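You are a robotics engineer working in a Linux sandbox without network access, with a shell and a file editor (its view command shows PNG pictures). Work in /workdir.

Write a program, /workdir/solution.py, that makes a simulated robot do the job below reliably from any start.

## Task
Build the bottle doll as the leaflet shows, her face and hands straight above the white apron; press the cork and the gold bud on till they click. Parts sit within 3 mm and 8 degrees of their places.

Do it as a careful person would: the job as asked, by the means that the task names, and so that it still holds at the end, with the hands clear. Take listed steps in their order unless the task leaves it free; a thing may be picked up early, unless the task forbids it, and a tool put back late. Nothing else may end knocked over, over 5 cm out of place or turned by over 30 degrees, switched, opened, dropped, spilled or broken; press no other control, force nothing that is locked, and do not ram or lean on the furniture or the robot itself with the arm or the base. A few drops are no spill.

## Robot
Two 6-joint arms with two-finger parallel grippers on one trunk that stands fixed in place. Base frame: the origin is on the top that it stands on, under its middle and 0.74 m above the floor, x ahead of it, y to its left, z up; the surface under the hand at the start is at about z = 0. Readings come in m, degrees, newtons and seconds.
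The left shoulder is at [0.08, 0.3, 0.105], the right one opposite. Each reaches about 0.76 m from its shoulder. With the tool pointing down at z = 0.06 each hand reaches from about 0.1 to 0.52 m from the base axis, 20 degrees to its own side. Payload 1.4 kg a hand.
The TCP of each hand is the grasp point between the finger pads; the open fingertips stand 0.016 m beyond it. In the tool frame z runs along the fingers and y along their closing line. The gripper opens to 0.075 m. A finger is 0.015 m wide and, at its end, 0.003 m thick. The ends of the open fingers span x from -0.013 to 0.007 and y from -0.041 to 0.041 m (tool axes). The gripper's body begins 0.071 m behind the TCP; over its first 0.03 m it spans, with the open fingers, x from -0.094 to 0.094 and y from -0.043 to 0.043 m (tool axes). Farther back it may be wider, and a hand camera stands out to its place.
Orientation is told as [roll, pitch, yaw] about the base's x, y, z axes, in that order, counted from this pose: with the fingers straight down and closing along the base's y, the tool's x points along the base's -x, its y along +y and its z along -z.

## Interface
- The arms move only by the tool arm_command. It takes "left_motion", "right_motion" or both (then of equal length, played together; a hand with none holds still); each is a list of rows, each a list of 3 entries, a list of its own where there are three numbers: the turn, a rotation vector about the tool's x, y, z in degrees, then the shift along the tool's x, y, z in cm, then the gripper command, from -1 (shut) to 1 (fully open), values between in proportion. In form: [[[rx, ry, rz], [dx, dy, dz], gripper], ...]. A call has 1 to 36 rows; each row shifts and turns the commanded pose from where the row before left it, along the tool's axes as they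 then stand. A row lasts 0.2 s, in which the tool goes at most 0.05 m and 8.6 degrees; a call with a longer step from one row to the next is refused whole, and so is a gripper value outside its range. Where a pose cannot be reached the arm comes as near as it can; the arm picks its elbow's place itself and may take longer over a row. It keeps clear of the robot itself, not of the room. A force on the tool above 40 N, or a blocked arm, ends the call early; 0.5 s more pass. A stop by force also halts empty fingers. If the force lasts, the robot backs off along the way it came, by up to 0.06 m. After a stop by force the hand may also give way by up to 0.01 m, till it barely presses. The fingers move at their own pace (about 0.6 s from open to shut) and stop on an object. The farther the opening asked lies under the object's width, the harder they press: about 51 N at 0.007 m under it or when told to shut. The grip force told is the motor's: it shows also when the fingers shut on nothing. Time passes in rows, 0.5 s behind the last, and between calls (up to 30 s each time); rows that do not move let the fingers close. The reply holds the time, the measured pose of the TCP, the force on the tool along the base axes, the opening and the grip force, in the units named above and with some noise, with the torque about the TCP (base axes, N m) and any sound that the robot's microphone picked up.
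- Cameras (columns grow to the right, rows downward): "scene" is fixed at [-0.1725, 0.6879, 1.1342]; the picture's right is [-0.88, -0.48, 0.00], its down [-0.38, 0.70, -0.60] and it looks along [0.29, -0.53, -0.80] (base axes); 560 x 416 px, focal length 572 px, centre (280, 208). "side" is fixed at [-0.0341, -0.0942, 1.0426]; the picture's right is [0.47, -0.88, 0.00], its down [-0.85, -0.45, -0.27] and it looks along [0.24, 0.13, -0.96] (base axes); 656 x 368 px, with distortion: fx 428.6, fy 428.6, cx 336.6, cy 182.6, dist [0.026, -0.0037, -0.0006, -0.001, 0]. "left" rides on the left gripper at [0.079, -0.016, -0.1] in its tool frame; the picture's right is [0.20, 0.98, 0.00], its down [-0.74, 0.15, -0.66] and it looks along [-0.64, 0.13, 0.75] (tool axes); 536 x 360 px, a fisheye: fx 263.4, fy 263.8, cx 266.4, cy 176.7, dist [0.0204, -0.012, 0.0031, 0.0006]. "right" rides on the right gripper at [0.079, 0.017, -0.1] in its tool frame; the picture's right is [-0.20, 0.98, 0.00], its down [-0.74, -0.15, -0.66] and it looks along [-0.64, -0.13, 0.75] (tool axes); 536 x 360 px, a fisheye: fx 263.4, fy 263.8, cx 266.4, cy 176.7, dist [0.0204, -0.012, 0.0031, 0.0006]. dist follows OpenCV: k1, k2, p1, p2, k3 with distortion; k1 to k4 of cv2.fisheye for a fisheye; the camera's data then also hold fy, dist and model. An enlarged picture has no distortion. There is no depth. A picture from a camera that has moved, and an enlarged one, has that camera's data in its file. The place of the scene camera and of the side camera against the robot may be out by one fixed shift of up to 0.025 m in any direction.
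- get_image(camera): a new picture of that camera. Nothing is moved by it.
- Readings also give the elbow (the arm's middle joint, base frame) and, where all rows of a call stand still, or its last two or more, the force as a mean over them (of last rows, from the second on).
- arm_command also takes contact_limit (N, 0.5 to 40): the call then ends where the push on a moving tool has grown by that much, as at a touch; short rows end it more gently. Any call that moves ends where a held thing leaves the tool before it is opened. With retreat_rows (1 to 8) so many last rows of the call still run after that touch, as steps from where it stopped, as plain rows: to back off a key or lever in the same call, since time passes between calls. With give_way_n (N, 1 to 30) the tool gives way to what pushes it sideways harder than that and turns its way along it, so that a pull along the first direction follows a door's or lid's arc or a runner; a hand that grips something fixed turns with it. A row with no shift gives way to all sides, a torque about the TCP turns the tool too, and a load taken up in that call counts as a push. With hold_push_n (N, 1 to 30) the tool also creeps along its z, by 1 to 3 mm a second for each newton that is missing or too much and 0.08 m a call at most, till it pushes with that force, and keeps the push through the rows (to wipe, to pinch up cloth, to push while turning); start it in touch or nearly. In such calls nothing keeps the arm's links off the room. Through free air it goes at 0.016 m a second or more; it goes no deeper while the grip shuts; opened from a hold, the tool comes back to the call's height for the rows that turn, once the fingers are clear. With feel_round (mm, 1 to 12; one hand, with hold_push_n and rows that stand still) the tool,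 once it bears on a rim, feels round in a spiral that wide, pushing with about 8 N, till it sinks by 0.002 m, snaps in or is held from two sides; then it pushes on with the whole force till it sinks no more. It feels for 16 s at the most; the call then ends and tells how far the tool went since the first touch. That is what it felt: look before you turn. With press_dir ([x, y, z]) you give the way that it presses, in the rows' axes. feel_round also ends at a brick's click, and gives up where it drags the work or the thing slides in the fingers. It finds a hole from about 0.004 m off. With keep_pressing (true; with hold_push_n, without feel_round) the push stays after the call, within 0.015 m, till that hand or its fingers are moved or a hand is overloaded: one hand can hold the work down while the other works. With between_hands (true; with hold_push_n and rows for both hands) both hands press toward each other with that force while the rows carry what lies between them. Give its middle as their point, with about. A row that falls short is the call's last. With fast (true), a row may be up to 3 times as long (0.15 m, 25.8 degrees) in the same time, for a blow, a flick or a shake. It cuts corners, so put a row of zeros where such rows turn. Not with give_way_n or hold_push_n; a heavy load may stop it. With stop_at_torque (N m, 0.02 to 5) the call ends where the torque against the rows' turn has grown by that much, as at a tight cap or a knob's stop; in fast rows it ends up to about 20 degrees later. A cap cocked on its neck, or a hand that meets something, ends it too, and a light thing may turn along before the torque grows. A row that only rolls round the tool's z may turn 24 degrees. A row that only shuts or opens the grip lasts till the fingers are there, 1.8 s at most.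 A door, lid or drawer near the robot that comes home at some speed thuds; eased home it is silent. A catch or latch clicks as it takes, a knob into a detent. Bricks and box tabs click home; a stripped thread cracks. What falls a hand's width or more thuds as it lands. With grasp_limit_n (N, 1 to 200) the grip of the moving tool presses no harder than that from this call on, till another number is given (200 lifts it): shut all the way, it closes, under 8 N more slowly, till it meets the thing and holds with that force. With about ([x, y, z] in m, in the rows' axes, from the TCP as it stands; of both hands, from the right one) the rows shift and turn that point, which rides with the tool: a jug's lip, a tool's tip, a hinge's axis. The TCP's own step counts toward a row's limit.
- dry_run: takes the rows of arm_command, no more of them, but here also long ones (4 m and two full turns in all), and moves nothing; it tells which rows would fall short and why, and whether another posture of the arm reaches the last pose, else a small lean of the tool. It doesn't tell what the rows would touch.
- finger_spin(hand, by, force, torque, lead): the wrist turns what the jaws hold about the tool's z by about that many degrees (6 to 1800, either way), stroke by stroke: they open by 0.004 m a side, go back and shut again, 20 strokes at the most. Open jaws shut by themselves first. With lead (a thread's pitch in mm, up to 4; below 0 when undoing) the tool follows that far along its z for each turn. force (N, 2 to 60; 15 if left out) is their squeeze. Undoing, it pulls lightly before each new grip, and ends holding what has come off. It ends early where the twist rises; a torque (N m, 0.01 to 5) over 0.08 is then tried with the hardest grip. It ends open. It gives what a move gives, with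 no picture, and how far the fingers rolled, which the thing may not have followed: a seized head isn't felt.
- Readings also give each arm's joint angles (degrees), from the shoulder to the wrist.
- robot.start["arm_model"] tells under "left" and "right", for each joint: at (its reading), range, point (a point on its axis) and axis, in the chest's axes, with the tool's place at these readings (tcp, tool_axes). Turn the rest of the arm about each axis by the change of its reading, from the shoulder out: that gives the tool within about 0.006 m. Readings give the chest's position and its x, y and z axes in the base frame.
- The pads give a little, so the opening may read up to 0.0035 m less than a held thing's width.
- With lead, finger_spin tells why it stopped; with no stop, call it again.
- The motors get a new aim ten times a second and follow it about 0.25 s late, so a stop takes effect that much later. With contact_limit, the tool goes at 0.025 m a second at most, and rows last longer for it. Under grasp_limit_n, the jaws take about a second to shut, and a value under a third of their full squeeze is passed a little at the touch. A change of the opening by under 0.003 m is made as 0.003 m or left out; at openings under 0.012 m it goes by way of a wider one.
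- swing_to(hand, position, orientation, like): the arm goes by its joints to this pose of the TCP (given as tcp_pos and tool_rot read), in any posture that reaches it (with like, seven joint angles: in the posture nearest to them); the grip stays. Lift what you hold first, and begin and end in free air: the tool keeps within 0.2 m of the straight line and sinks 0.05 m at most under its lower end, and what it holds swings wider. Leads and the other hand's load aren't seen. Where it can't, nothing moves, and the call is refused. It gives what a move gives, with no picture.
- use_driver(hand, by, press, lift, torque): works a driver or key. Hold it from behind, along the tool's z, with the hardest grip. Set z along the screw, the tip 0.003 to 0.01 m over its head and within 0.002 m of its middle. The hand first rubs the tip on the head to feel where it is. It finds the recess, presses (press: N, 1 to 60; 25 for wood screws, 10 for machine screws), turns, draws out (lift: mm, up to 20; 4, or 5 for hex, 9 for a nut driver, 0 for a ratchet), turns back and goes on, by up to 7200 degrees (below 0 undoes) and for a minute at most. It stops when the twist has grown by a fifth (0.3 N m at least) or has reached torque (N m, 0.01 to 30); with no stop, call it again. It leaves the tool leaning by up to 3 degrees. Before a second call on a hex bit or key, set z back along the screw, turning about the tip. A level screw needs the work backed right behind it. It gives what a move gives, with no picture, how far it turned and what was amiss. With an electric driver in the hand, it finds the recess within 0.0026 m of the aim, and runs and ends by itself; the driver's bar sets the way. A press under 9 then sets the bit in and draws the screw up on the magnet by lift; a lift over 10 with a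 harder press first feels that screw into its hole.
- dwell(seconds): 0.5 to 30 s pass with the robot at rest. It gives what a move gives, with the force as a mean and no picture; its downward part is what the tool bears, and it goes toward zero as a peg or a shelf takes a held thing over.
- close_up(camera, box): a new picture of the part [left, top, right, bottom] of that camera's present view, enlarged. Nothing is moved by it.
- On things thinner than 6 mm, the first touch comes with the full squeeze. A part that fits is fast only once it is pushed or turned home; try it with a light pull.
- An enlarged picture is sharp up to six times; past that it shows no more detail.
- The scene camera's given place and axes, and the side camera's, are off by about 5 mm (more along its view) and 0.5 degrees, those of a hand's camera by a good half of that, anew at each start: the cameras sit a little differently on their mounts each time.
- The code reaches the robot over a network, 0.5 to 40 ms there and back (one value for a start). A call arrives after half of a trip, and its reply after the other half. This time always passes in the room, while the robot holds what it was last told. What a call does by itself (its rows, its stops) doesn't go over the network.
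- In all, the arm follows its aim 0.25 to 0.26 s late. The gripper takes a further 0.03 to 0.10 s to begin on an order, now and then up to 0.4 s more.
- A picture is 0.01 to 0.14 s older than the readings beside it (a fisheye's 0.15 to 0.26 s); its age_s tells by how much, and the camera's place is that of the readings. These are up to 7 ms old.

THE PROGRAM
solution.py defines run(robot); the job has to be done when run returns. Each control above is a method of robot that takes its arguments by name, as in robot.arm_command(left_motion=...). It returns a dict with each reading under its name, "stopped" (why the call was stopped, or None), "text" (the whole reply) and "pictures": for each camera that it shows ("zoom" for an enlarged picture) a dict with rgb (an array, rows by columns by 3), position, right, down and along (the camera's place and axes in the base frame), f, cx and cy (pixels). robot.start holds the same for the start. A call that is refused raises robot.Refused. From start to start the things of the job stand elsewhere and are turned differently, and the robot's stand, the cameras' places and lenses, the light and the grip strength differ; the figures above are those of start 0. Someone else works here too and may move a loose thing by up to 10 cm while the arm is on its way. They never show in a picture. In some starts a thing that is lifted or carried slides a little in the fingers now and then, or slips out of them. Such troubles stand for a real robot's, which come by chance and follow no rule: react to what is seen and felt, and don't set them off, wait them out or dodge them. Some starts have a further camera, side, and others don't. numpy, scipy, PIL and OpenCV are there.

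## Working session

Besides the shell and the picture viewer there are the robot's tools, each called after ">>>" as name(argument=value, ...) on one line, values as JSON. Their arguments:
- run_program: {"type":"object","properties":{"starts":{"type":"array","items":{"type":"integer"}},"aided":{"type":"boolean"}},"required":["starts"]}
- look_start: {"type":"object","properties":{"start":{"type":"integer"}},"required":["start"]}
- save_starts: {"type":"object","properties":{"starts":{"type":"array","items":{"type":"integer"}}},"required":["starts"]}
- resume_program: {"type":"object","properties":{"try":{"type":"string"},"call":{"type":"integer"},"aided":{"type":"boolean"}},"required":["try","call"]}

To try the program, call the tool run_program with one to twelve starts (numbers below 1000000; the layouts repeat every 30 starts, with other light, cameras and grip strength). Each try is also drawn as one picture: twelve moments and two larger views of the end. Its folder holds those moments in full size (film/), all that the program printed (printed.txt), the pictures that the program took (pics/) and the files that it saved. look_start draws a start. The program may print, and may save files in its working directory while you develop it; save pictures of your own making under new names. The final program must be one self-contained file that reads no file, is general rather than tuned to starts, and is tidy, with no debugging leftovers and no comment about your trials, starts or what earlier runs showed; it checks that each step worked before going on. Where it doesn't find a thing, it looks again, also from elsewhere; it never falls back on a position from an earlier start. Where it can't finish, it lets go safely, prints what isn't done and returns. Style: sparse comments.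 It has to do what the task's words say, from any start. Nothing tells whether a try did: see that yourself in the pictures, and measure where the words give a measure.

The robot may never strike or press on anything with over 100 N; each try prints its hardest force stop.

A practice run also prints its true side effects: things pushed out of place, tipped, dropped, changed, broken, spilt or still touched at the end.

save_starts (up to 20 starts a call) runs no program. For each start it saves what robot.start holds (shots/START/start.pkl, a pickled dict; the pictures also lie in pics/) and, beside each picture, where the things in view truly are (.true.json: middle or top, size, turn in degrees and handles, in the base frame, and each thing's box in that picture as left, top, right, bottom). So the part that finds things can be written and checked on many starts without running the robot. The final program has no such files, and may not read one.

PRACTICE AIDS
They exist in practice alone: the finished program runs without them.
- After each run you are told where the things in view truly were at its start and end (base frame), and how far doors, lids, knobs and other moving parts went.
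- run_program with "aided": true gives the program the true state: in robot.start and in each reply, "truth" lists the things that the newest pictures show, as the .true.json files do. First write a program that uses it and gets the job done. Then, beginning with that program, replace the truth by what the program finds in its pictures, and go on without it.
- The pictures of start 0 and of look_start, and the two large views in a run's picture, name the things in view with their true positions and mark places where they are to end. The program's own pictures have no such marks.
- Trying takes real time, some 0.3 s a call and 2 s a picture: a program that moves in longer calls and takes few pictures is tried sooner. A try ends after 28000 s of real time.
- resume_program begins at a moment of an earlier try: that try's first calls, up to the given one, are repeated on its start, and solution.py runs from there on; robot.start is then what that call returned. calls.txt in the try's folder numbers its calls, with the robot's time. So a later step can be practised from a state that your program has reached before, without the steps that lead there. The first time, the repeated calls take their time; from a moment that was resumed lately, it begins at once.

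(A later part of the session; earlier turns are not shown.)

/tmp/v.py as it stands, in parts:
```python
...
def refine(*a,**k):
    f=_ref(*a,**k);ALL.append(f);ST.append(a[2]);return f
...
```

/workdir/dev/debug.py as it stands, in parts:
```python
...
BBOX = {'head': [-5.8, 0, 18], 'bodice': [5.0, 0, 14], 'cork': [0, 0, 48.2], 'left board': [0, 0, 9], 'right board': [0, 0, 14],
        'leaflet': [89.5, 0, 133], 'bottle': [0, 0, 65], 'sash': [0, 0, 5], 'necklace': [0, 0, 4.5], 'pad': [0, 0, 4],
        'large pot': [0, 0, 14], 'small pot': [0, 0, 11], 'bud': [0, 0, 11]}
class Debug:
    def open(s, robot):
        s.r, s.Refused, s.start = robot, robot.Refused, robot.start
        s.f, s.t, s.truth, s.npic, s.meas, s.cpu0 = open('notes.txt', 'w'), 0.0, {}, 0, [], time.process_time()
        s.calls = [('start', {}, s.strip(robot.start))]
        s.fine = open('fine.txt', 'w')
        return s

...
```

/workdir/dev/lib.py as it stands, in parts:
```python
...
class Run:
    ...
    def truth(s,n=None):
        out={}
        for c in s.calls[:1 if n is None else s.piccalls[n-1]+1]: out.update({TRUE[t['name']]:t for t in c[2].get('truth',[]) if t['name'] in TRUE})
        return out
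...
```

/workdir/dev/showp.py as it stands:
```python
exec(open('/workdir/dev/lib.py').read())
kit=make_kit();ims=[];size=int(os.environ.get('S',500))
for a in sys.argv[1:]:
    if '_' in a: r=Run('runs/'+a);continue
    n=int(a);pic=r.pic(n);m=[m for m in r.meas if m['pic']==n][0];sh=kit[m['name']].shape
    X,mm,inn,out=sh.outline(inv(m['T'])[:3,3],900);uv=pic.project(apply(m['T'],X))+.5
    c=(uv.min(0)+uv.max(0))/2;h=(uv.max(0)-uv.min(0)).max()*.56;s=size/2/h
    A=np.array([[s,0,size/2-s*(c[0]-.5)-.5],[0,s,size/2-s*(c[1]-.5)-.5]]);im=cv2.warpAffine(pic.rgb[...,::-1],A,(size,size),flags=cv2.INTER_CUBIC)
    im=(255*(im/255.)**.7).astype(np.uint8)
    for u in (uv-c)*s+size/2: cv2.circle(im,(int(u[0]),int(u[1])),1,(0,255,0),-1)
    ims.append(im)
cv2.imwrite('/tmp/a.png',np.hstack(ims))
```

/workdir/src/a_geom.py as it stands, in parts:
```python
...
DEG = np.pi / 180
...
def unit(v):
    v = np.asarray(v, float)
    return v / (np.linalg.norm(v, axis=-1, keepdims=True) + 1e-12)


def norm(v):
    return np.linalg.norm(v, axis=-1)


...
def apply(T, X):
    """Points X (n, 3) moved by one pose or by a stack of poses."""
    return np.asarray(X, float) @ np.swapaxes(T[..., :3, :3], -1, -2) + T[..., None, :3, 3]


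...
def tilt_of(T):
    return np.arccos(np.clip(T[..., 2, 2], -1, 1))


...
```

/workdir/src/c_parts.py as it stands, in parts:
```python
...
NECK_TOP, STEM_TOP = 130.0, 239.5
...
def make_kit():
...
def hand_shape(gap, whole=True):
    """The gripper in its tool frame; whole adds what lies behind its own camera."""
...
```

```bash
cd /workdir && cat > dev/depth.py <<'EOF'
# along-ray error of held parts in the holder's camera (free fits), against truth relative to the spindle
exec(open('/workdir/dev/lib.py').read())
kit=make_kit();R={}
names=sys.argv[1:] or list(kit)
for d in sorted(glob.glob('runs/01[3-9]*')):
    if not os.path.exists(d+'/log.pkl'): continue
    r=Run(d);last={}
    for i,m in enumerate(r.meas):
        n=m['name']
        if n not in names or m['parent']!=m['side'] or not m['seen'] or m['truth'] is None: continue
        sp='bottle' if kit[n].entry<STEM_TOP else 'cork'
        ms=[x for x in r.meas[i:i+6] if x['name']==sp and x['truth'] is not None and x['call']-m['call']<2]
        if not ms or n=='bottle': continue
        s=ms[-1];Ts=s['camera']@s['poses'][sp]
        so=apply(Ts,[BBOX[sp]])[0]-1000*np.array(s['truth']['centre'])
        pic=r.pic(m['pic']);pic.gain=m['gain']
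        cov=[(hand_shape(round(m['gap'][m['side']]),False),m['poses'][m['side']])]
        f=refine(kit[n].shape,pic,m['T'],[1.2,.9,.9,.9],cov)
        c=apply(m['camera']@f.T,[BBOX[n]])[0];e=c-1000*np.array(m['truth']['centre'])-so
        ray=c-m['camera'][:3,3];R.setdefault(n,{}).setdefault(d[-2:],[]).append((e@unit(ray),norm(e-unit(ray)*(e@unit(ray))),norm(ray),tilt_of(m['camera']@f.T)/DEG-m['truth']['tilt'],f.score))
np.set_printoptions(precision=1)
for n,v in R.items():
    a=np.array([np.mean(x,0) for x in v.values()]);print(n,'dist %.0f'%a[:,2].mean(),'along',a[:,0],'mean %.2f sd %.2f'%(a[:,0].mean(),a[:,0].std()),'across %.1f'%a[:,1].mean(),'dtilt',a[:,3],'sc %.2f'%a[:,4].mean())
EOF
python3 dev/depth.py; python3 - <<'EOF'
exec(open('/workdir/dev/lib.py').read())
r=Run('runs/014_start73')
for n,t in r.truth().items(): print(n,{k:t[k] for k in t if k in('centre','size','tilt')})
EOF
```

```text
sash dist 136 along [-1.1 -1.4 -1.3 -0.4 -0.1 -0.8 -0.4 -1.3 -1.7  0.1 -0.8  0.2 -1.  -1.1 -0.7] mean -0.79 sd 0.54 across 0.9 dtilt [-0.4 -0.2 -0.9 -0.6 -0.1 -0.7 -0.6 -0.5  0.2 -0.5 -1.1 -0.3 -0.6 -0.7 -0.8] sc 0.51
bodice dist 137 along [-0.9 -1.1 -0.4 -0.5 -0.6 -0.2 -1.  -0.1 -1.1 -0.4 -1.1  0.6 -1.3 -0.7  0.1] mean -0.57 sd 0.50 across 1.2 dtilt [ 0.3  0.3  0.4  0.4  0.2  0.2  0.3  0.3 -0.  -0.9  0.2  0.2  0.3  0.1  0.3] sc 0.47
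necklace dist 136 along [-0.7 -0.3 -0.5 -0.3 -0.8 -0.3 -0.4 -0.3 -1.   0.  -1.3 -1.1 -1.  -0.7 -0.5] mean -0.61 sd 0.34 across 0.7 dtilt [ 0.   0.2  0.1  0.5 -0.4  0.4  0.5  0.   0.4 -0.  -0.1  0.2  0.3  0.4  0.2] sc 0.47
cork dist 132 along [-1.7  0.3 -1.2 -0.2 -0.2  0.2 -0.9  0.  -0.  -1.2 -0.7 -0.6 -1.1 -0.9 -1.1] mean -0.61 sd 0.58 across 1.4 dtilt [-0.8 -1.9 -0.9 -0.3 -1.7 -1.9 -0.7 -0.9 -0.7 -1.9 -2.  -0.9 -1.5 -1.7 -0.7] sc 0.48
head dist 140 along [-2.3 -0.9 -1.5 -1.5 -0.  -0.7 -1.4 -1.9 -1.3 -1.9 -1.3 -0.8 -0. ] mean -1.21 sd 0.67 across 0.8 dtilt [-0.1  0.1 -0.1 -0.1 -0.3  0.2 -0.4  0.2  0.2  0.3 -0.1 -0.5 -0.2] sc 0.55
pad dist 137 along [5.  6.5 4.8 5.8 4.4 4.1 4.8 4.7 2.  2.3 5.6 2.9] mean 4.42 sd 1.32 across 0.8 dtilt [   0.5   -0.9   -0.3    0.1 -178.8    0.3   -0.1    0.2   -0.8   -0.6    0.2   -0.5] sc 0.58
large pot dist 134 along [-1.1 -0.6 -0.9 -0.2 -1.1 -1.2  0.1 -0.1  0.3 -2.8] mean -0.75 sd 0.85 across 0.6 dtilt [ 0.1  0.4 -0.1  0.3  0.2 -0.5 -0.3 -0.6  0.2 -0.1] sc 0.46
small pot dist 135 along [ 0.1 -1.7  0.1 -0.6 -1.1 -0.9 -0.7 -0.1 -0.4 -1.2] mean -0.64 sd 0.56 across 0.8 dtilt [-0.2 -0.  -0.  -0.3  0.2 -0.5  0.4 -0.7  0.5 -0.4] sc 0.47
bud dist 138 along [-0.  -0.3  0.5 -0.9 -0.9  2.9 -1.  -1.4  0.2  0.2] mean -0.06 sd 1.15 across 1.0 dtilt [ 7.2 -1.8 -1.4  1.6  0.5  0.6 -2.1 -0.3 -2.5 -1.4] sc 0.52
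bottle {'centre': [0.374, 0.097, 0.065], 'size': [0.056, 0.056, 0.13], 'tilt': 0}
sash {'centre': [0.251, 0.307, 0.023], 'size': [0.042, 0.042, 0.01], 'tilt': 0}
bodice {'centre': [0.293, 0.23, 0.032], 'size': [0.076, 0.048, 0.029], 'tilt': 0}
necklace {'centre': [0.341, 0.337, 0.023], 'size': [0.044, 0.044, 0.009], 'tilt': 0}
head {'centre': [0.246, -0.287, 0.036], 'size': [0.039, 0.051, 0.036], 'tilt': 0}
pad {'centre': [0.356, -0.253, 0.022], 'size': [0.029, 0.028, 0.008], 'tilt': 0}
large pot {'centre': [0.408, -0.125, 0.02], 'size': [0.042, 0.04, 0.028], 'tilt': 54}
small pot {'centre': [0.414, -0.237, 0.029], 'size': [0.032, 0.03, 0.022], 'tilt': 0}
cork {'centre': [0.402, 0.262, 0.066], 'size': [0.025, 0.025, 0.122], 'tilt': 0}
bud {'centre': [0.303, -0.235, 0.029], 'size': [0.017, 0.016, 0.022], 'tilt': 0}
left board {'centre': [0.327, 0.285, 0.009], 'size': [0.2, 0.24, 0.018], 'tilt': 0}
right board {'centre': [0.308, -0.233, 0.014], 'size': [0.2, 0.24, 0.028], 'tilt': 0}
leaflet {'centre': [0.6, -0.032, 0.133], 'size': [0.42, 0.193, 0.265], 'tilt': 0}
```

```bash
cd /workdir && sed -n '1,260p' src/h_plan.py
```

```text
# ---------------------------------------------------------------- planning

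HOVER, STAND_OFF, LIFT = 16.0, 48.0, 32.0
FRONT = -140 * DEG


@lru_cache(maxsize=None)
def grips_on(part):
    """Tool poses in the part's frame, with a cost for gripping near the edge of the pads."""
    seats = [(7 - m, 16 - m, m) for m in (10, 8, 6.5, 5.2, 4.2, 3.3)] + [(-0.5, 16 - m, m) for m in (7, 5.5, 4.4)]
    seats = np.array([s for s in seats if s[2] > (4 if part.holds[0] > 8 else 0) and s[2] > (7.5 if part.holds[0] > 22 else 0)])
    slants = np.array([0, 28, -28, 50, -50] if "black" in part.paints else [0]) * DEG
    turn, slant, lean, height, k = grid(spaced(0, 345, 15) * DEG, slants, spaced(-180, 172.5, 7.5) * DEG, part.holds, range(len(seats)))
    if "green" in part.paints:
        turn = np.where(np.sin(turn) >= 0, 1, -1) * np.pi / 2 + wrap(2 * turn + np.pi) / 4.5
    R = rotz(turn) @ rot(np.outer(slant, EX)) @ tool_rot(0, lean)
    x, z, margin = seats[k].T
    G = pose(R, np.outer(height, EZ) - x[:, None] * R[..., 0] - z[:, None] * R[..., 2])
    return G, 4 / margin + 0.3 * np.abs(slant) + 0.004 * (height - part.holds[0])


def own_room(part, G, gap):
    """For each grip, how far the hand keeps off the part itself with the fingers that far apart."""
    X = apply(inv(G), part.shape.points)
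    i, j = np.nonzero((np.abs(X[..., 1]) > gap / 2 - 4) | (X[..., 2] < -50))
    room = np.full(len(G), 4.0)
    np.minimum.at(room, i, hand_shape(round(gap)).distance(X[i, j]))
    return room


def posture_cost(q):
    slack = slack_of(q)
    return np.where(slack > 3 * DEG, 4 * DEG / np.maximum(slack, 0.01) + 0.12 * (q[..., 4] ** 2 + q[..., 5] ** 2), np.inf)


def outward(side, point):
    return bearing(point - foot_of(side))


def backed(T, distances):
    return shifted(T, -np.multiply.outer(distances, T[:3, 2]))


def cheapest(cost, most):
    order = np.argsort(cost, axis=None)[:most]
    return order[np.isfinite(cost.ravel()[order])]


class Planner:
    def __init__(self, scene):
        self.scene, self.shunned = scene, []

    def shun(self, side, T):
        self.shunned.append((side, T))

    def dislike(self, side, T):
        """A cost for hand poses like those in which something has gone wrong."""
        return sum(3 * np.exp((np.sum(T[..., :3, :3] * S[:3, :3], (-1, -2)) - 3) / 0.2 - (norm((T - S)[..., :3, 3]) / 120) ** 2)
                   for hand, S in self.shunned if hand == side)

    def reachable(self, side, T, slack=2 * DEG):
        return (slack_of(self.scene.joints_for(side, T)) > slack).all()

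    def view(self, side, point, distance, rise, azimuth=None, skip=(), avoid=(), gap=0):
        """A hand pose whose camera sees the point from about that distance, elevation and compass direction."""
        scene = self.scene
        turn, lean, bank, across = grid(spaced(-135, 135, 15), spaced(-40, 100, 7), [-25, 0, 25], [-0.4, 0, 0.4])
        R, mount = tool_rot(outward(side, point) + turn * DEG, lean * DEG, bank * DEG), scene.local[side + " camera"]
        rays = np.einsum("nij,nj->ni", R @ mount[:3, :3], unit(np.c_[across, -0.27 + 0 * across, 1 + 0 * across]))
        T = pose(R, point - distance * rays - R @ mount[:3, 3])
        q = scene.joints_for(side, T)
        cost = posture_cost(q) + 3 * np.abs(np.arcsin(-rays[:, 2]) - rise) + 0.25 * norm(q - scene.joints(side)) + 0.6 * np.abs(across)
        cost += self.dislike(side, T)
        if azimuth is not None:
            cost += 1.5 * np.abs(wrap(bearing(rays)[:, None] - np.atleast_1d(azimuth))).min(1)
        lowest = (apply(T, hand_shape(round(gap)).V)[..., 2]).min(1)
        cost[(lowest < max(scene.floor + 22, 62)) | (T[:, 0, 3] > (470 if scene.floor else 560))] = np.inf
        balls = np.vstack([scene.thing_balls(side), *[scene.arm_balls(other(side), H) for H in avoid]])
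        covers = scene.covers(side, pose(), skip, False) + [(hand_shape(round(scene.gap[other(side)])), H) for H in avoid[:1]]
        probes = point + np.array([[0, 0, 0], [8, 0, 4], [-8, 0, 4], [0, 8, 4], [0, -8, 4]])
        for chunk in np.array_split(cheapest(cost, 900), 30):
            for i in chunk[scene.clearance(side, T[chunk], gap, balls) > 20] if len(chunk) else ():
                eye = (T[i] @ mount)[:3, 3]
                if not any(s.blocks(apply(inv(H), [eye])[0], apply(inv(H), probes), 0).any() for s, H in covers):
                    return T[i]
        return None

    def open_grips(self, side, name):
        """The grips on a part as it lies that the arm reaches without touching the ground, with their costs."""
        scene, part = self.scene, self.scene.kit[name]
        G, cost = grips_on(part)
        T = scene.where(name)
        keep = (G[:, :3, 2] @ T[2, :3] < (0.1 if name == "cork" or T[2, 3] > 60 else -0.5)) & (G[:, :3, 0] @ T[2, :3] < 0.75)
        G, cost, H = G[keep], cost[keep], T @ G[keep]
        hand = hand_shape(round(part.width + 8))
        keep = (apply(H, hand.V)[..., 2] - hand.V_padding).min(1) > 1
        G, cost, H = G[keep], cost[keep], H[keep]
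        cost = cost + posture_cost(scene.joints_for(side, H)) + 0.5 * np.abs(H[:, 2, 1]) + self.dislike(side, H)
        keep = np.isfinite(cost)
        G, cost, H = G[keep], cost[keep], H[keep]
        keep = (scene.above_ground(apply(H, hand.V)) - hand.V_padding).min(1, initial=FAR) > 1
        G, cost = G[keep], cost[keep]
        room = np.max([own_room(part, G, part.width + extra) for extra in (8, 22)], 0)
        keep = (own_room(part, G, part.width + 2.5) > -0.2) & (room > 2)
        return G[keep], (cost + 0.2 * (4 - room))[keep]

    def opening_for(self, side, name, H, held_at=None, extras=(22, 14, 8), least=1.0):
        """How wide the fingers can open around the part with the hand at H, or None if they can't get there."""
        scene, part = self.scene, self.scene.kit[name]
        path = backed(H, np.array([0, 12, 28, STAND_OFF]))
        G = inv(scene.where(name) if held_at is None else held_at) @ path[:1]
        if not self.reachable(side, path):
            return None
        balls = scene.thing_balls(side, [name])
        for extra in extras:
            gap = round(part.width + extra)
            if own_room(part, G, gap)[0] > 1 + least and scene.clearance(side, path, gap, balls, False).min() > least:
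                return gap
        return None

    def can_pick(self, side, name, G):
        H = self.scene.where(name) @ G
        return self.reachable(side, shifted(H, LIFT * EZ)) and self.opening_for(side, name, H) is not None

    def can_put(self, side, name, goal, G, rise):
        scene, H = self.scene, goal @ G
        path = shifted(H, np.outer(np.linspace(0, rise, 6), EZ))
        least = -3 if scene.parent[name] == side else 0.5
        if not self.reachable(side, path) or self.opening_for(side, name, H, goal, (14, 8), least) is None:
            return False
        return scene.clearance(side, path, scene.kit[name].width, scene.thing_balls(side, [name]), False).min() > least

    def best_move(self, side, name, G, cost, goals, rise):
        """The cheapest workable grip and goal; goals and cost have a row for each choice and a column for each grip."""
        H, held = goals @ G, self.scene.holder(name) == side
        cost = cost + np.maximum(*(posture_cost(self.scene.joints_for(side, shifted(H, h * EZ))) for h in (0, rise)))
        cost = cost + self.dislike(side, H)
        if self.scene.kit[name].clicks and rise != LIFT:
            q = self.scene.joints_for(side, H)
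            pushed = pushing(q, side, -24 * EZ)
            cost = cost + posture_cost(pushed) + 5 * np.abs(pushed - q).max(-1)
        picks, tries = {}, 0
        for k in cheapest(cost, 4000):
            choice, i = divmod(k, len(G))
            if i not in picks:
                picks[i], tries = 3 * (held or self.can_pick(side, name, G[i])), tries + 1
            if picks[i] or held:
                if self.can_put(side, name, goals[choice, i], G[i], rise):
                    return cost[choice, i], G[i], goals[choice, i]
                picks[i], tries = picks[i] - 1, tries + 1
            if tries > 250:
                break
        return None

    def grips(self, side, name):
        if self.scene.parent[name] == side:
            return inv(self.scene.local[name])[None], np.zeros(1)
        return self.open_grips(side, name)

    def onto_doll(self, side, name):
        scene, part = self.scene, self.scene.kit[name]
        G, cost = self.grips(side, name)
        level = np.abs(G[:, 2, 1]) < 0.3
        G, cost = G[level], cost[level]
        seat = scene.spindle(name)[1] @ pose(p=part.seat * EZ)
        heading = outward(side, seat[:3, 3]) - bearing(seat[:3, 0]) - (bearing(G[:, :3, 1]) - np.pi / 2)
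        spins = 0 * heading[None] if part.faces else heading + spaced(-60, 60, 15)[:, None] * DEG
        if scene.parent[name] == "bottle":
            spins = 0 * heading[None] + (0 if part.faces else bearing(scene.local[name][:3, 0]))
            return self.best_move(side, name, G, cost, seat @ pose(rotz(spins)), 0)
        return self.best_move(side, name, G, cost, seat @ pose(rotz(spins)), part.entry - part.seat + HOVER)

    def room_at(self, X, skip):
        """How far each spot is from things and from steps in the ground."""
        balls = self.scene.thing_balls(None, skip)
        balls = balls[balls[:, 2] < 100][::2]
        return np.array([(norm(balls[:, :2] - x[:2]) - balls[:, 3]).min() for x in X])

    def work_spot(self):
        """A free spot on the table that both hands reach well."""
        X = np.stack(grid(spaced(240, 480, 10), spaced(-180, 180, 10), [0.0]), -1)
        room, reach = self.room_at(X, ["bottle"]), np.maximum(*(norm((X - foot_of(s))[:, :2]) for s in SIDE))
        cost = np.abs(reach - 390) / 100 + np.maximum(300 - X[:, 0], 0) / 100 + (np.maximum(85 - room, 0) / 40) ** 2
        cost[(self.scene.support(X) > 0) | (room < 36) | (self.scene.above_ground(X + 5 * EZ) < 4)] = np.inf
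        return X[cost.argmin()] if np.isfinite(cost.min()) else self.scene.where("bottle")[:3, 3]

    def bottle_move(self, side, spot):
        """Brings the bottle to the spot with its apron as nearly toward the right arm as one grip allows."""
        G, cost = self.grips(side, "bottle")
        yaws = spaced(-180, 172.5, 7.5) * DEG
        goals = np.repeat(pose(rotz(FRONT + yaws), spot)[:, None], len(G), 1)
        return self.best_move(side, "bottle", G, cost + 2.5 * np.maximum(np.abs(yaws) - 0.1, 0)[:, None], goals, LIFT)

    def turn_spots(self, side, name):
        X = np.stack(grid(spaced(190, 440, 10), spaced(-470, 420, 10), [0.0]), -1)
        reach = norm((X - foot_of(side))[:, :2])
        X, reach = X[(reach > 200) & (reach < 400)], reach[(reach > 200) & (reach < 400)]
        X[:, 2] = self.scene.support(X)
        room = self.room_at(X, [name])
        cost = np.abs(reach - 280) / 150 + (np.maximum(80 - room, 0) / 40) ** 2 + np.maximum(np.abs(X[:, 1]) - 380, 0) / 60
        if "bottle" in self.scene.parent and name != "bottle":
            cost += np.maximum(150 - norm((X - self.scene.where("bottle")[:3, 3])[:, :2]), 0) / 40
        cost[room < self.scene.kit[name].width / 2 + 8] = np.inf
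        spots = []
        while len(spots) < 3 and np.isfinite(cost.min()):
            spots.append(X[cost.argmin()])
            cost[norm(X - spots[-1]) < 70] = np.inf
        return spots

    def turn_over(self, side, name):
        """A grip, and a pose to set the part down in, that bring it nearest to standing the way it is needed."""
        scene, part = self.scene, self.scene.kit[name]
        G, grip_cost = self.grips(side, name)
        keep = np.argsort(grip_cost + np.random.default_rng(0).uniform(0, 0.5, len(G)))[:1500]
        G, grip_cost = G[keep], grip_cost[keep]
        turn, lean, bank = grid(spaced(-120, 120, 15), spaced(-45, 52.5, 7.5), spaced(-40, 40, 8))
        hand, doll = hand_shape(round(part.width + 8)), scene.where("bottle")
        for spot in self.turn_spots(side, name) if len(G) else ():
            away = outward(side, spot)
            R = tool_rot(away + turn * DEG, lean * DEG, bank * DEG)
            low = (R[:, 2] @ hand.V.T - hand.V_padding).min(1)
            arm_cost = posture_cost(scene.joints_for(side, pose(R, spot + 25 * EZ))) + np.where(low < -30, np.inf, 0)
            R, low, arm_cost = (a[np.isfinite(arm_cost)] for a in (R, low, arm_cost))
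            tilted = np.einsum("jab,ib->jia", R, G[:, 2, :3])
            tilt = np.arccos(np.clip(np.abs(tilted[..., 2]) if part.flips else tilted[..., 2], -1, 1))
            cost = 2 * tilt + 0.6 * np.clip(tilt - 0.25, 0, 1) * (1 - np.cos(bearing(tilted) - away))
            if part.faces:
                front = np.einsum("jab,ib->jia", R, G[:, 0, :3])
                wanted = bearing(doll[:3, 0]) + away - outward(side, doll[:3, 3])
                cost += 0.6 * np.maximum(np.abs(wrap(bearing(front) - wanted)) - 0.3, 0)
            ups, which = np.unique(R[:, 2].round(4), axis=0, return_inverse=True)
            bottom = np.array([(H @ ups.T).min(0) for H in apply(inv(G), part.shape.points[:200])]).T[which.ravel()]
            drop = np.maximum(bottom - low[:, None] + 1.3, 0.3)
            cost += np.where(drop < 6, 0.08 * drop, np.inf) + 0.5 * grip_cost + 0.5 * arm_cost[:, None]
            best = np.argsort(cost, 0)[:4]
            columns = np.arange(len(G))
            goals = pose(R[best]) @ inv(G)
            middle = goals[..., :3, :3] @ part.centre + goals[..., :3, 3]
            goals[..., :2, 3] += spot[:2] - middle[..., :2]
            goals[..., 2, 3] += spot[2] + (drop - bottom)[best, columns]
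            move = self.best_move(side, name, G, 2 * cost[best, columns], goals, LIFT)
            if move:
                return move
        return None

    def lay_down(self, side, name):
        """Some pose to let a held part go in, close over the ground."""
        scene = self.scene
        hand, held = hand_shape(round(scene.kit[name].width + 14)), scene.local[name]
        level = swing(scene.where(name)[:3, 2], EZ) @ scene.where(side)[:3, :3]
        for spot in self.turn_spots(side, name):
            for R in (rotz(outward(side, spot) - bearing(level[:, 1]) + np.pi / 2) @ level, tool_rot(outward(side, spot), 0)):
                lowest = apply(pose(R) @ held, scene.shapes[name].points)[:, 2].min()
                H = pose(R, spot - lowest * EZ - apply(pose(R) @ held, [scene.kit[name].centre])[0] * [1, 1, 0])
                if (apply(H, hand.V)[:, 2] - hand.V_padding).min() > spot[2] - 14 and self.reachable(side, H):
                    return H @ held
        raise Setback(f"there is no place for the {name}")
```

```bash
cd /workdir && grep -n " bud sc" runs/014_start73/fine.txt | cut -c1-150; S=380 python3 dev/showp.py 014_start73 96 91 014_start63 110 111; cp /tmp/a.png /tmp/b.png
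```

```text
90:[54 126s c55]    see p23 r bud sc 0.62 n 133 pt 0.85 su -2.0 d 0.0 0.0 off[-3.6  0.7  3.6] tilt 4.6/0
435:[518 769s c150]    see p136 r bud sc 0.57 n 103 pt 0.80 LOOSE su 2.3 d 2.2 6.0 off[-2.8 -0.7  0.7] tilt 5.4/0
436:[520 771s c150]    see p137 r bud sc 0.47 n 93 pt 0.82 su 2.5 d 0.9 2.5 off[-3.7 -0.2  0.7] tilt 7.1/0
439:[528 781s c151]    see p138 r bud sc 0.53 n 70 pt 0.68 su 1.9 d 1.5 4.5 off[-2.5 -1.   0.2] tilt 3.8/2
442:[533 792s c153]    see p140 r bud sc 0.55 n 70 pt 0.69 su 0.5 d 0.5 0.2 off[ 0.7 -1.1  0.1] tilt 0.6/3
445:[534 792s c153]    see p141 l bud sc 0.58 n 49 pt 0.70 su 1.5 d 0.6 2.3 off[ 0.7 -0.6 -0.2] tilt 0.5/3
448:[537 795s c154]    see p142 r bud sc 0.51 n 72 pt 0.69 su 0.6 d 0.2 0.3 off[-0.  -1.  -0.1] tilt 0.4/3
451:[538 795s c154]    see p143 l bud sc 0.53 n 55 pt 0.69 su 1.9 d 0.3 1.9 off[-0.1 -0.8 -0.3] tilt 0.4/3
465:[560 822s c156]    see p145 l bud sc 0.22 n 128 pt 0.65 su 3.8 d 2.8 2.6 off[-0.3 -0.  -0.7] tilt 1.1/1
467:[564 827s c158]    see p147 r bud sc 0.26 n 74 pt 0.63 su 2.5 d 0.5 0.8 off[-0.  -0.2 -0.6] tilt 1.1/1
```

View /tmp/b.png

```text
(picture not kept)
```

```bash
cd /workdir && cat src/b_shape.py | sed -n 1,215p
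```

```text
# ---------------------------------------------------------------- shapes

# Log brightness, red-green and yellow-blue, then their spread: in brightness, in saturation, in hue.
COLOURS = {
    "skin": (4.85, 0.40, 0.48, 0.75, 0.2, 0.12), "wood": (4.85, 0.34, 0.48, 0.75, 0.2, 0.12),
    "stem": (4.95, 0.27, 0.43, 0.8, 0.2, 0.13), "red": (4.8, 0.88, 0.54, 0.85, 0.42, 0.14),
    "green": (4.35, -0.40, 0.16, 0.85, 0.27, 0.16), "yellow": (5.05, 0.10, 0.62, 0.85, 0.26, 0.15),
    "white": (5.25, 0.05, 0.08, 0.55, 0.17, 0.12), "black": (3.8, 0.08, 0.09, 0.65, 0.3, 0.14),
    "pink": (5.0, 0.47, 0.08, 0.95, 0.2, 0.13), "orange": (4.7, 0.74, 0.74, 1.1, 0.3, 0.13),
    "blue": (4.7, -0.52, -0.58, 1.1, 0.32, 0.16), "gold": (4.5, 0.45, 0.88, 0.9, 0.27, 0.19),
    "grey": (4.25, 0.02, 0.01, 0.55, 0.16, 0.12),
}
COLOUR_NAMES = list(COLOURS) + ["any"]
ANY = len(COLOURS)
SMOOTH = 0.94


def colour(name):
    return COLOUR_NAMES.index(name)


def belly(low, widest, high, paint, powers=(2.0, 2.0), n=8):
    """Profile entries bulging from the point low over widest to high."""
    s = np.linspace(0, 1, n + 1)
    r = np.r_[widest[0] + (low[0] - widest[0]) * s[::-1] ** powers[0], widest[0] + (high[0] - widest[0]) * s[1:] ** powers[1]]
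    z = np.r_[widest[1] + (low[1] - widest[1]) * s[::-1], widest[1] + (high[1] - widest[1]) * s[1:]]
    return [(a, b, paint) for a, b in zip(r, z)]


def banded(profile, *bands):
    """Repaints the rising stretches of a profile between the heights (low, high, paint)."""
    for low, high, paint in bands:
        out = []
        for (r, z, c), (r2, z2, _) in zip(profile, profile[1:] + profile[:1]):
            inside = z2 > z and low <= z < high
            out.append((r, z, paint if inside else c))
            for cut, after in ((low, paint), (high, c)):
                if z < cut < z2:
                    out.append((r + (r2 - r) * (cut - z) / (z2 - z), cut, after))
        profile = out
    return profile


def bore(radius, top, paint, chamfer=1.2):
    return [(radius + chamfer, top, paint), (radius, top - chamfer, paint), (radius, chamfer, paint),
            (radius + chamfer, 0, paint)]


def ball(centre, radius, paint):
    a = np.linspace(-np.pi / 2, np.pi / 2, int(radius) + 10)
    return [(radius * np.cos(t), radius * np.sin(t), paint) for t in a], pose(p=centre)


def rod(a, b, radius, paint):
    d = np.subtract(b, a)
    return [(0, 0, paint), (radius, 0, paint), (radius, norm(d), paint), (0, norm(d), paint)], pose(swing(EZ, d), a)


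def shuffled(count):
    return np.argsort(np.arange(count) * 0.618034 % 1)


def scattered(X, count):
    """Points of X in such an order that any first few are evenly spread."""
    X = X[::1 + len(X) // 6000]
    picks, gaps = [], norm(X - X.mean(0)) + 1e3
    for _ in range(count):
        picks.append(X[gaps.argmax()])
        gaps = np.minimum(gaps, norm(X - picks[-1]))
    return np.array(picks)


class Shape:
    """Bodies of revolution, each a closed (radius, height, paint) profile with its pose."""

    def __init__(self, lathes, step=1.0, voxel=0.5, paint=None, lines=()):
        self.lathes = [l if isinstance(l, tuple) else (l, pose()) for l in lathes]
        self.voxel, self.step = voxel, step
        verts, links, creases, count = [], [], list(lines), 0
        for profile, T in self.lathes:
            v, l, c = self._mesh(profile, T, step)
            verts.append(v), links.append(l + count), creases.extend(c)
            count += len(v)
        verts, self.links, creases = np.vstack(verts), np.vstack(links), np.vstack(creases or [np.zeros((0, 17))])
        self.V, self.N, self.paint = verts[:, :3], verts[:, 3:6], verts[:, 6].astype(int)
        if paint:
            self.paint = paint(self.V, self.paint)
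        self.low, high = self.V.min(0) - 6, self.V.max(0) + 6
        self.middle = (self.low + high) / 2
        self.radius = norm(self.V - self.middle).max()
        self._bake(high)
        bare = self.distance(self.V) > -0.6 * voxel - 0.2
        self.links = self.links[bare[self.links].all(1)]
        self.creases = creases[self.distance(creases[:, :3]) > -0.6 * voxel - 0.2]
        weight = verts[:, 7] * bare
        self.skin = np.searchsorted(np.cumsum(weight), (np.arange(1500) * 0.618034 % 1) * weight.sum())
        self.points = scattered(self.V[bare], 500)

    @staticmethod
    def _mesh(profile, T, step):
        P = np.array([p[:2] for p in profile], float)
        paints = [colour(p[2]) for p in profile]
        along = np.roll(P, -1, 0) - P
        length, along = norm(along), unit(along)
        normal = along[:, ::-1] * [1, -1]
        n = max(28, int(2 * np.pi * P[:, 0].max() / step))
        phi = np.arange(n) * 2 * np.pi / n
        e = np.stack([np.cos(phi), np.sin(phi), 0 * phi], -1) @ T[:3, :3].T

        def ring(v):
            return v[0] * e + v[1] * T[:3, 2]

        def vertex_normal(i, j):
            j %= len(P)
            return unit(normal[i] + normal[j]) if along[i] @ along[j] > SMOOTH else normal[i]

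        verts, links, creases = [], [], []
        for i, p in enumerate(P):
            border = paints[i] != paints[i - 1] and ANY not in (paints[i], paints[i - 1])
            if p[0] > 0.2 and (along[i] @ along[i - 1] <= SMOOTH or border):
                keep = slice(None, None, max(1, int(n * step / (2 * np.pi * p[0]))))
                creases.append(np.c_[ring(p) + T[:3, 3], np.cross(T[:3, 2], e), ring(vertex_normal(i, i - 1)),
                                     ring(vertex_normal(i - 1, i)), ring(along[i]),
                                     np.tile([paints[i], paints[i - 1]], (n, 1))][keep])
            if p[0] + P[(i + 1) % len(P), 0] < 0.2:
                continue
            m = int(length[i] / step) + 1
            n0, n1 = vertex_normal(i, i - 1), vertex_normal(i, i + 1)
            for k in range(m + 1):
                x, here = p + along[i] * length[i] * k / m, len(verts) * n + np.arange(n)
                area = x[0] / n * length[i] / (m + 1)
                verts.append(np.c_[ring(x) + T[:3, 3], ring(unit(n0 + (n1 - n0) * k / m)), np.tile([paints[i], area], (n, 1))])
                if k:
                    links += [np.c_[here, np.roll(here, 1)], np.c_[here, here - n]]
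        return np.vstack(verts), np.vstack(links), creases

    def _bake(self, high):
        axes = [np.arange(a, b, self.voxel, dtype=np.float32) for a, b in zip(self.low, high)]
        X = np.stack(np.meshgrid(*axes, indexing="ij"), -1)
        self.field = np.full(X.shape[:3], 1e3, np.float32)
        for profile, T in self.lathes:
            P = np.array([p[:2] for p in profile], float)
            origin = np.array([-P[:, 0].max(), P[:, 1].min()]) - 8
            size = ((P.max(0) + 8 - origin) * 10).astype(int)
            inside = np.zeros(size[::-1], np.uint8)
            for half in (P, P * [-1, 1]):
                cv2.fillPoly(inside, [np.round((half - origin) * 10).astype(np.int32)], 1)
            flat = (cv2.distanceTransform(1 - inside, cv2.DIST_L2, 5) - cv2.distanceTransform(inside, cv2.DIST_L2, 5)) / 10
            x = (X - T[:3, 3].astype(np.float32)) @ T[:3, :3].astype(np.float32)
            u, v = (np.hypot(x[..., 0], x[..., 1]) - origin[0]) * 10, (x[..., 2] - origin[1]) * 10
            i, j = np.clip(u + 0.5, 0, size[0] - 1).astype(int), np.clip(v + 0.5, 0, size[1] - 1).astype(int)
            self.field = np.minimum(self.field, flat[j, i] + np.maximum(np.hypot(u - i, v - j) - 1, 0) / 10)

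    def distance(self, X):
        u = (X - self.low) / self.voxel
        i = np.clip(u + 0.5, 0, np.array(self.field.shape) - 1).astype(int)
        beyond = np.maximum(np.abs(u - i).max(-1) - 0.5, 0) * self.voxel
        return self.field[i[..., 0], i[..., 1], i[..., 2]] + beyond

    def blocks(self, eye, X, slack=-0.5):
        """Which sight lines from the eye to the points X pass through the shape (all in its frame)."""
        d = unit(eye - X)
        mid = np.sum((self.middle - X) * d, -1)
        chord = self.radius ** 2 - norm(X + mid[:, None] * d - self.middle) ** 2
        half = np.sqrt(np.maximum(chord, 0))
        start, end = np.maximum(mid - half, 1.0), np.minimum(mid + half, norm(eye - X))
        hit, i = np.zeros(len(X), bool), np.flatnonzero(end > start)
        s = start[i, None] + (end - start)[i, None] * np.linspace(0, 1, 22 + int(self.radius / 2)) ** 1.3
        hit[i] = (self.distance(X[i, None] + s[..., None] * d[i, None]) < slack).any(1)
        return hit

    def outline(self, eye, most=400):
        """Edges seen from the eye: points, outward directions, inner and outer paints."""
        g = np.einsum("ij,ij->i", self.N, self.V - eye)
        i, j = self.links[(g[self.links[:, 0]] < 0) != (g[self.links[:, 1]] < 0)].T
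        s = (g[i] / (g[i] - g[j]))[:, None]
        X, m = self.V[i] + s * (self.V[j] - self.V[i]), unit(self.N[i] + s * (self.N[j] - self.N[i]))
        even = np.unique(np.round(X / self.step) @ [1, 1e3, 1e6], return_index=True)[1]
        limb = X[even], m[even], self.paint[i[even]], np.full(len(even), ANY)
        X, m, inner, outer = (np.concatenate(pair) for pair in zip(limb, facing_creases(self.creases, eye)))
        keep = shuffled(len(X))[:most]
        keep = keep[~self.blocks(eye, X[keep])]
        return X[keep], m[keep], inner[keep], outer[keep]

    def facing(self, eye, most=400):
        """Surface points seen from the eye, with their paints."""
        i = self.skin[:most]
        i = i[np.sum(self.N[i] * unit(eye - self.V[i]), -1) > 0.25]
        i = i[~self.blocks(eye, self.V[i])]
        return self.V[i], self.paint[i]


class Group(Shape):
    """Shapes, each with its pose, that are fitted as one."""

    def __init__(self, members):
        self.members = [(shape, T, inv(T)) for shape, T in members]
        skins = [(shape, T, shape.skin[:int(shape.radius ** 2 / 4)]) for shape, T in members]
        V, N, paint = map(np.concatenate, zip(*[(apply(T, s.V[i]), s.N[i] @ T[:3, :3].T, s.paint[i]) for s, T, i in skins]))
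        bare = self.distance(V + N) > 0
        self.V, self.N, self.paint = V[bare], N[bare], paint[bare]
        self.skin, self.points = shuffled(len(self.V)), scattered(self.V, 200)
        self.middle = (V.min(0) + V.max(0)) / 2
        self.radius = norm(V - self.middle).max()

    def distance(self, X):
        return np.min([shape.distance(apply(back, X)) for shape, _, back in self.members], 0)

    def blocks(self, eye, X, slack=-0.5):
        return np.any([shape.blocks(apply(back, [eye])[0], apply(back, X), slack) for shape, _, back in self.members], 0)

    def outline(self, eye, most=400):
        edges, share = [], 1.5 * most / sum(shape.radius for shape, _, _ in self.members)
```

```bash
cd /workdir && S=380 python3 dev/showp.py 014_start73 23 137 142 143; cp /tmp/a.png /tmp/b.png;  S=380 python3 dev/showp.py 014_start73 145 147 136 138; python3 -c "
import cv2,numpy as np
cv2.imwrite('/tmp/b.png',np.vstack([cv2.imread('/tmp/b.png'),cv2.imread('/tmp/a.png')]))"
```

```text
(no output)
```

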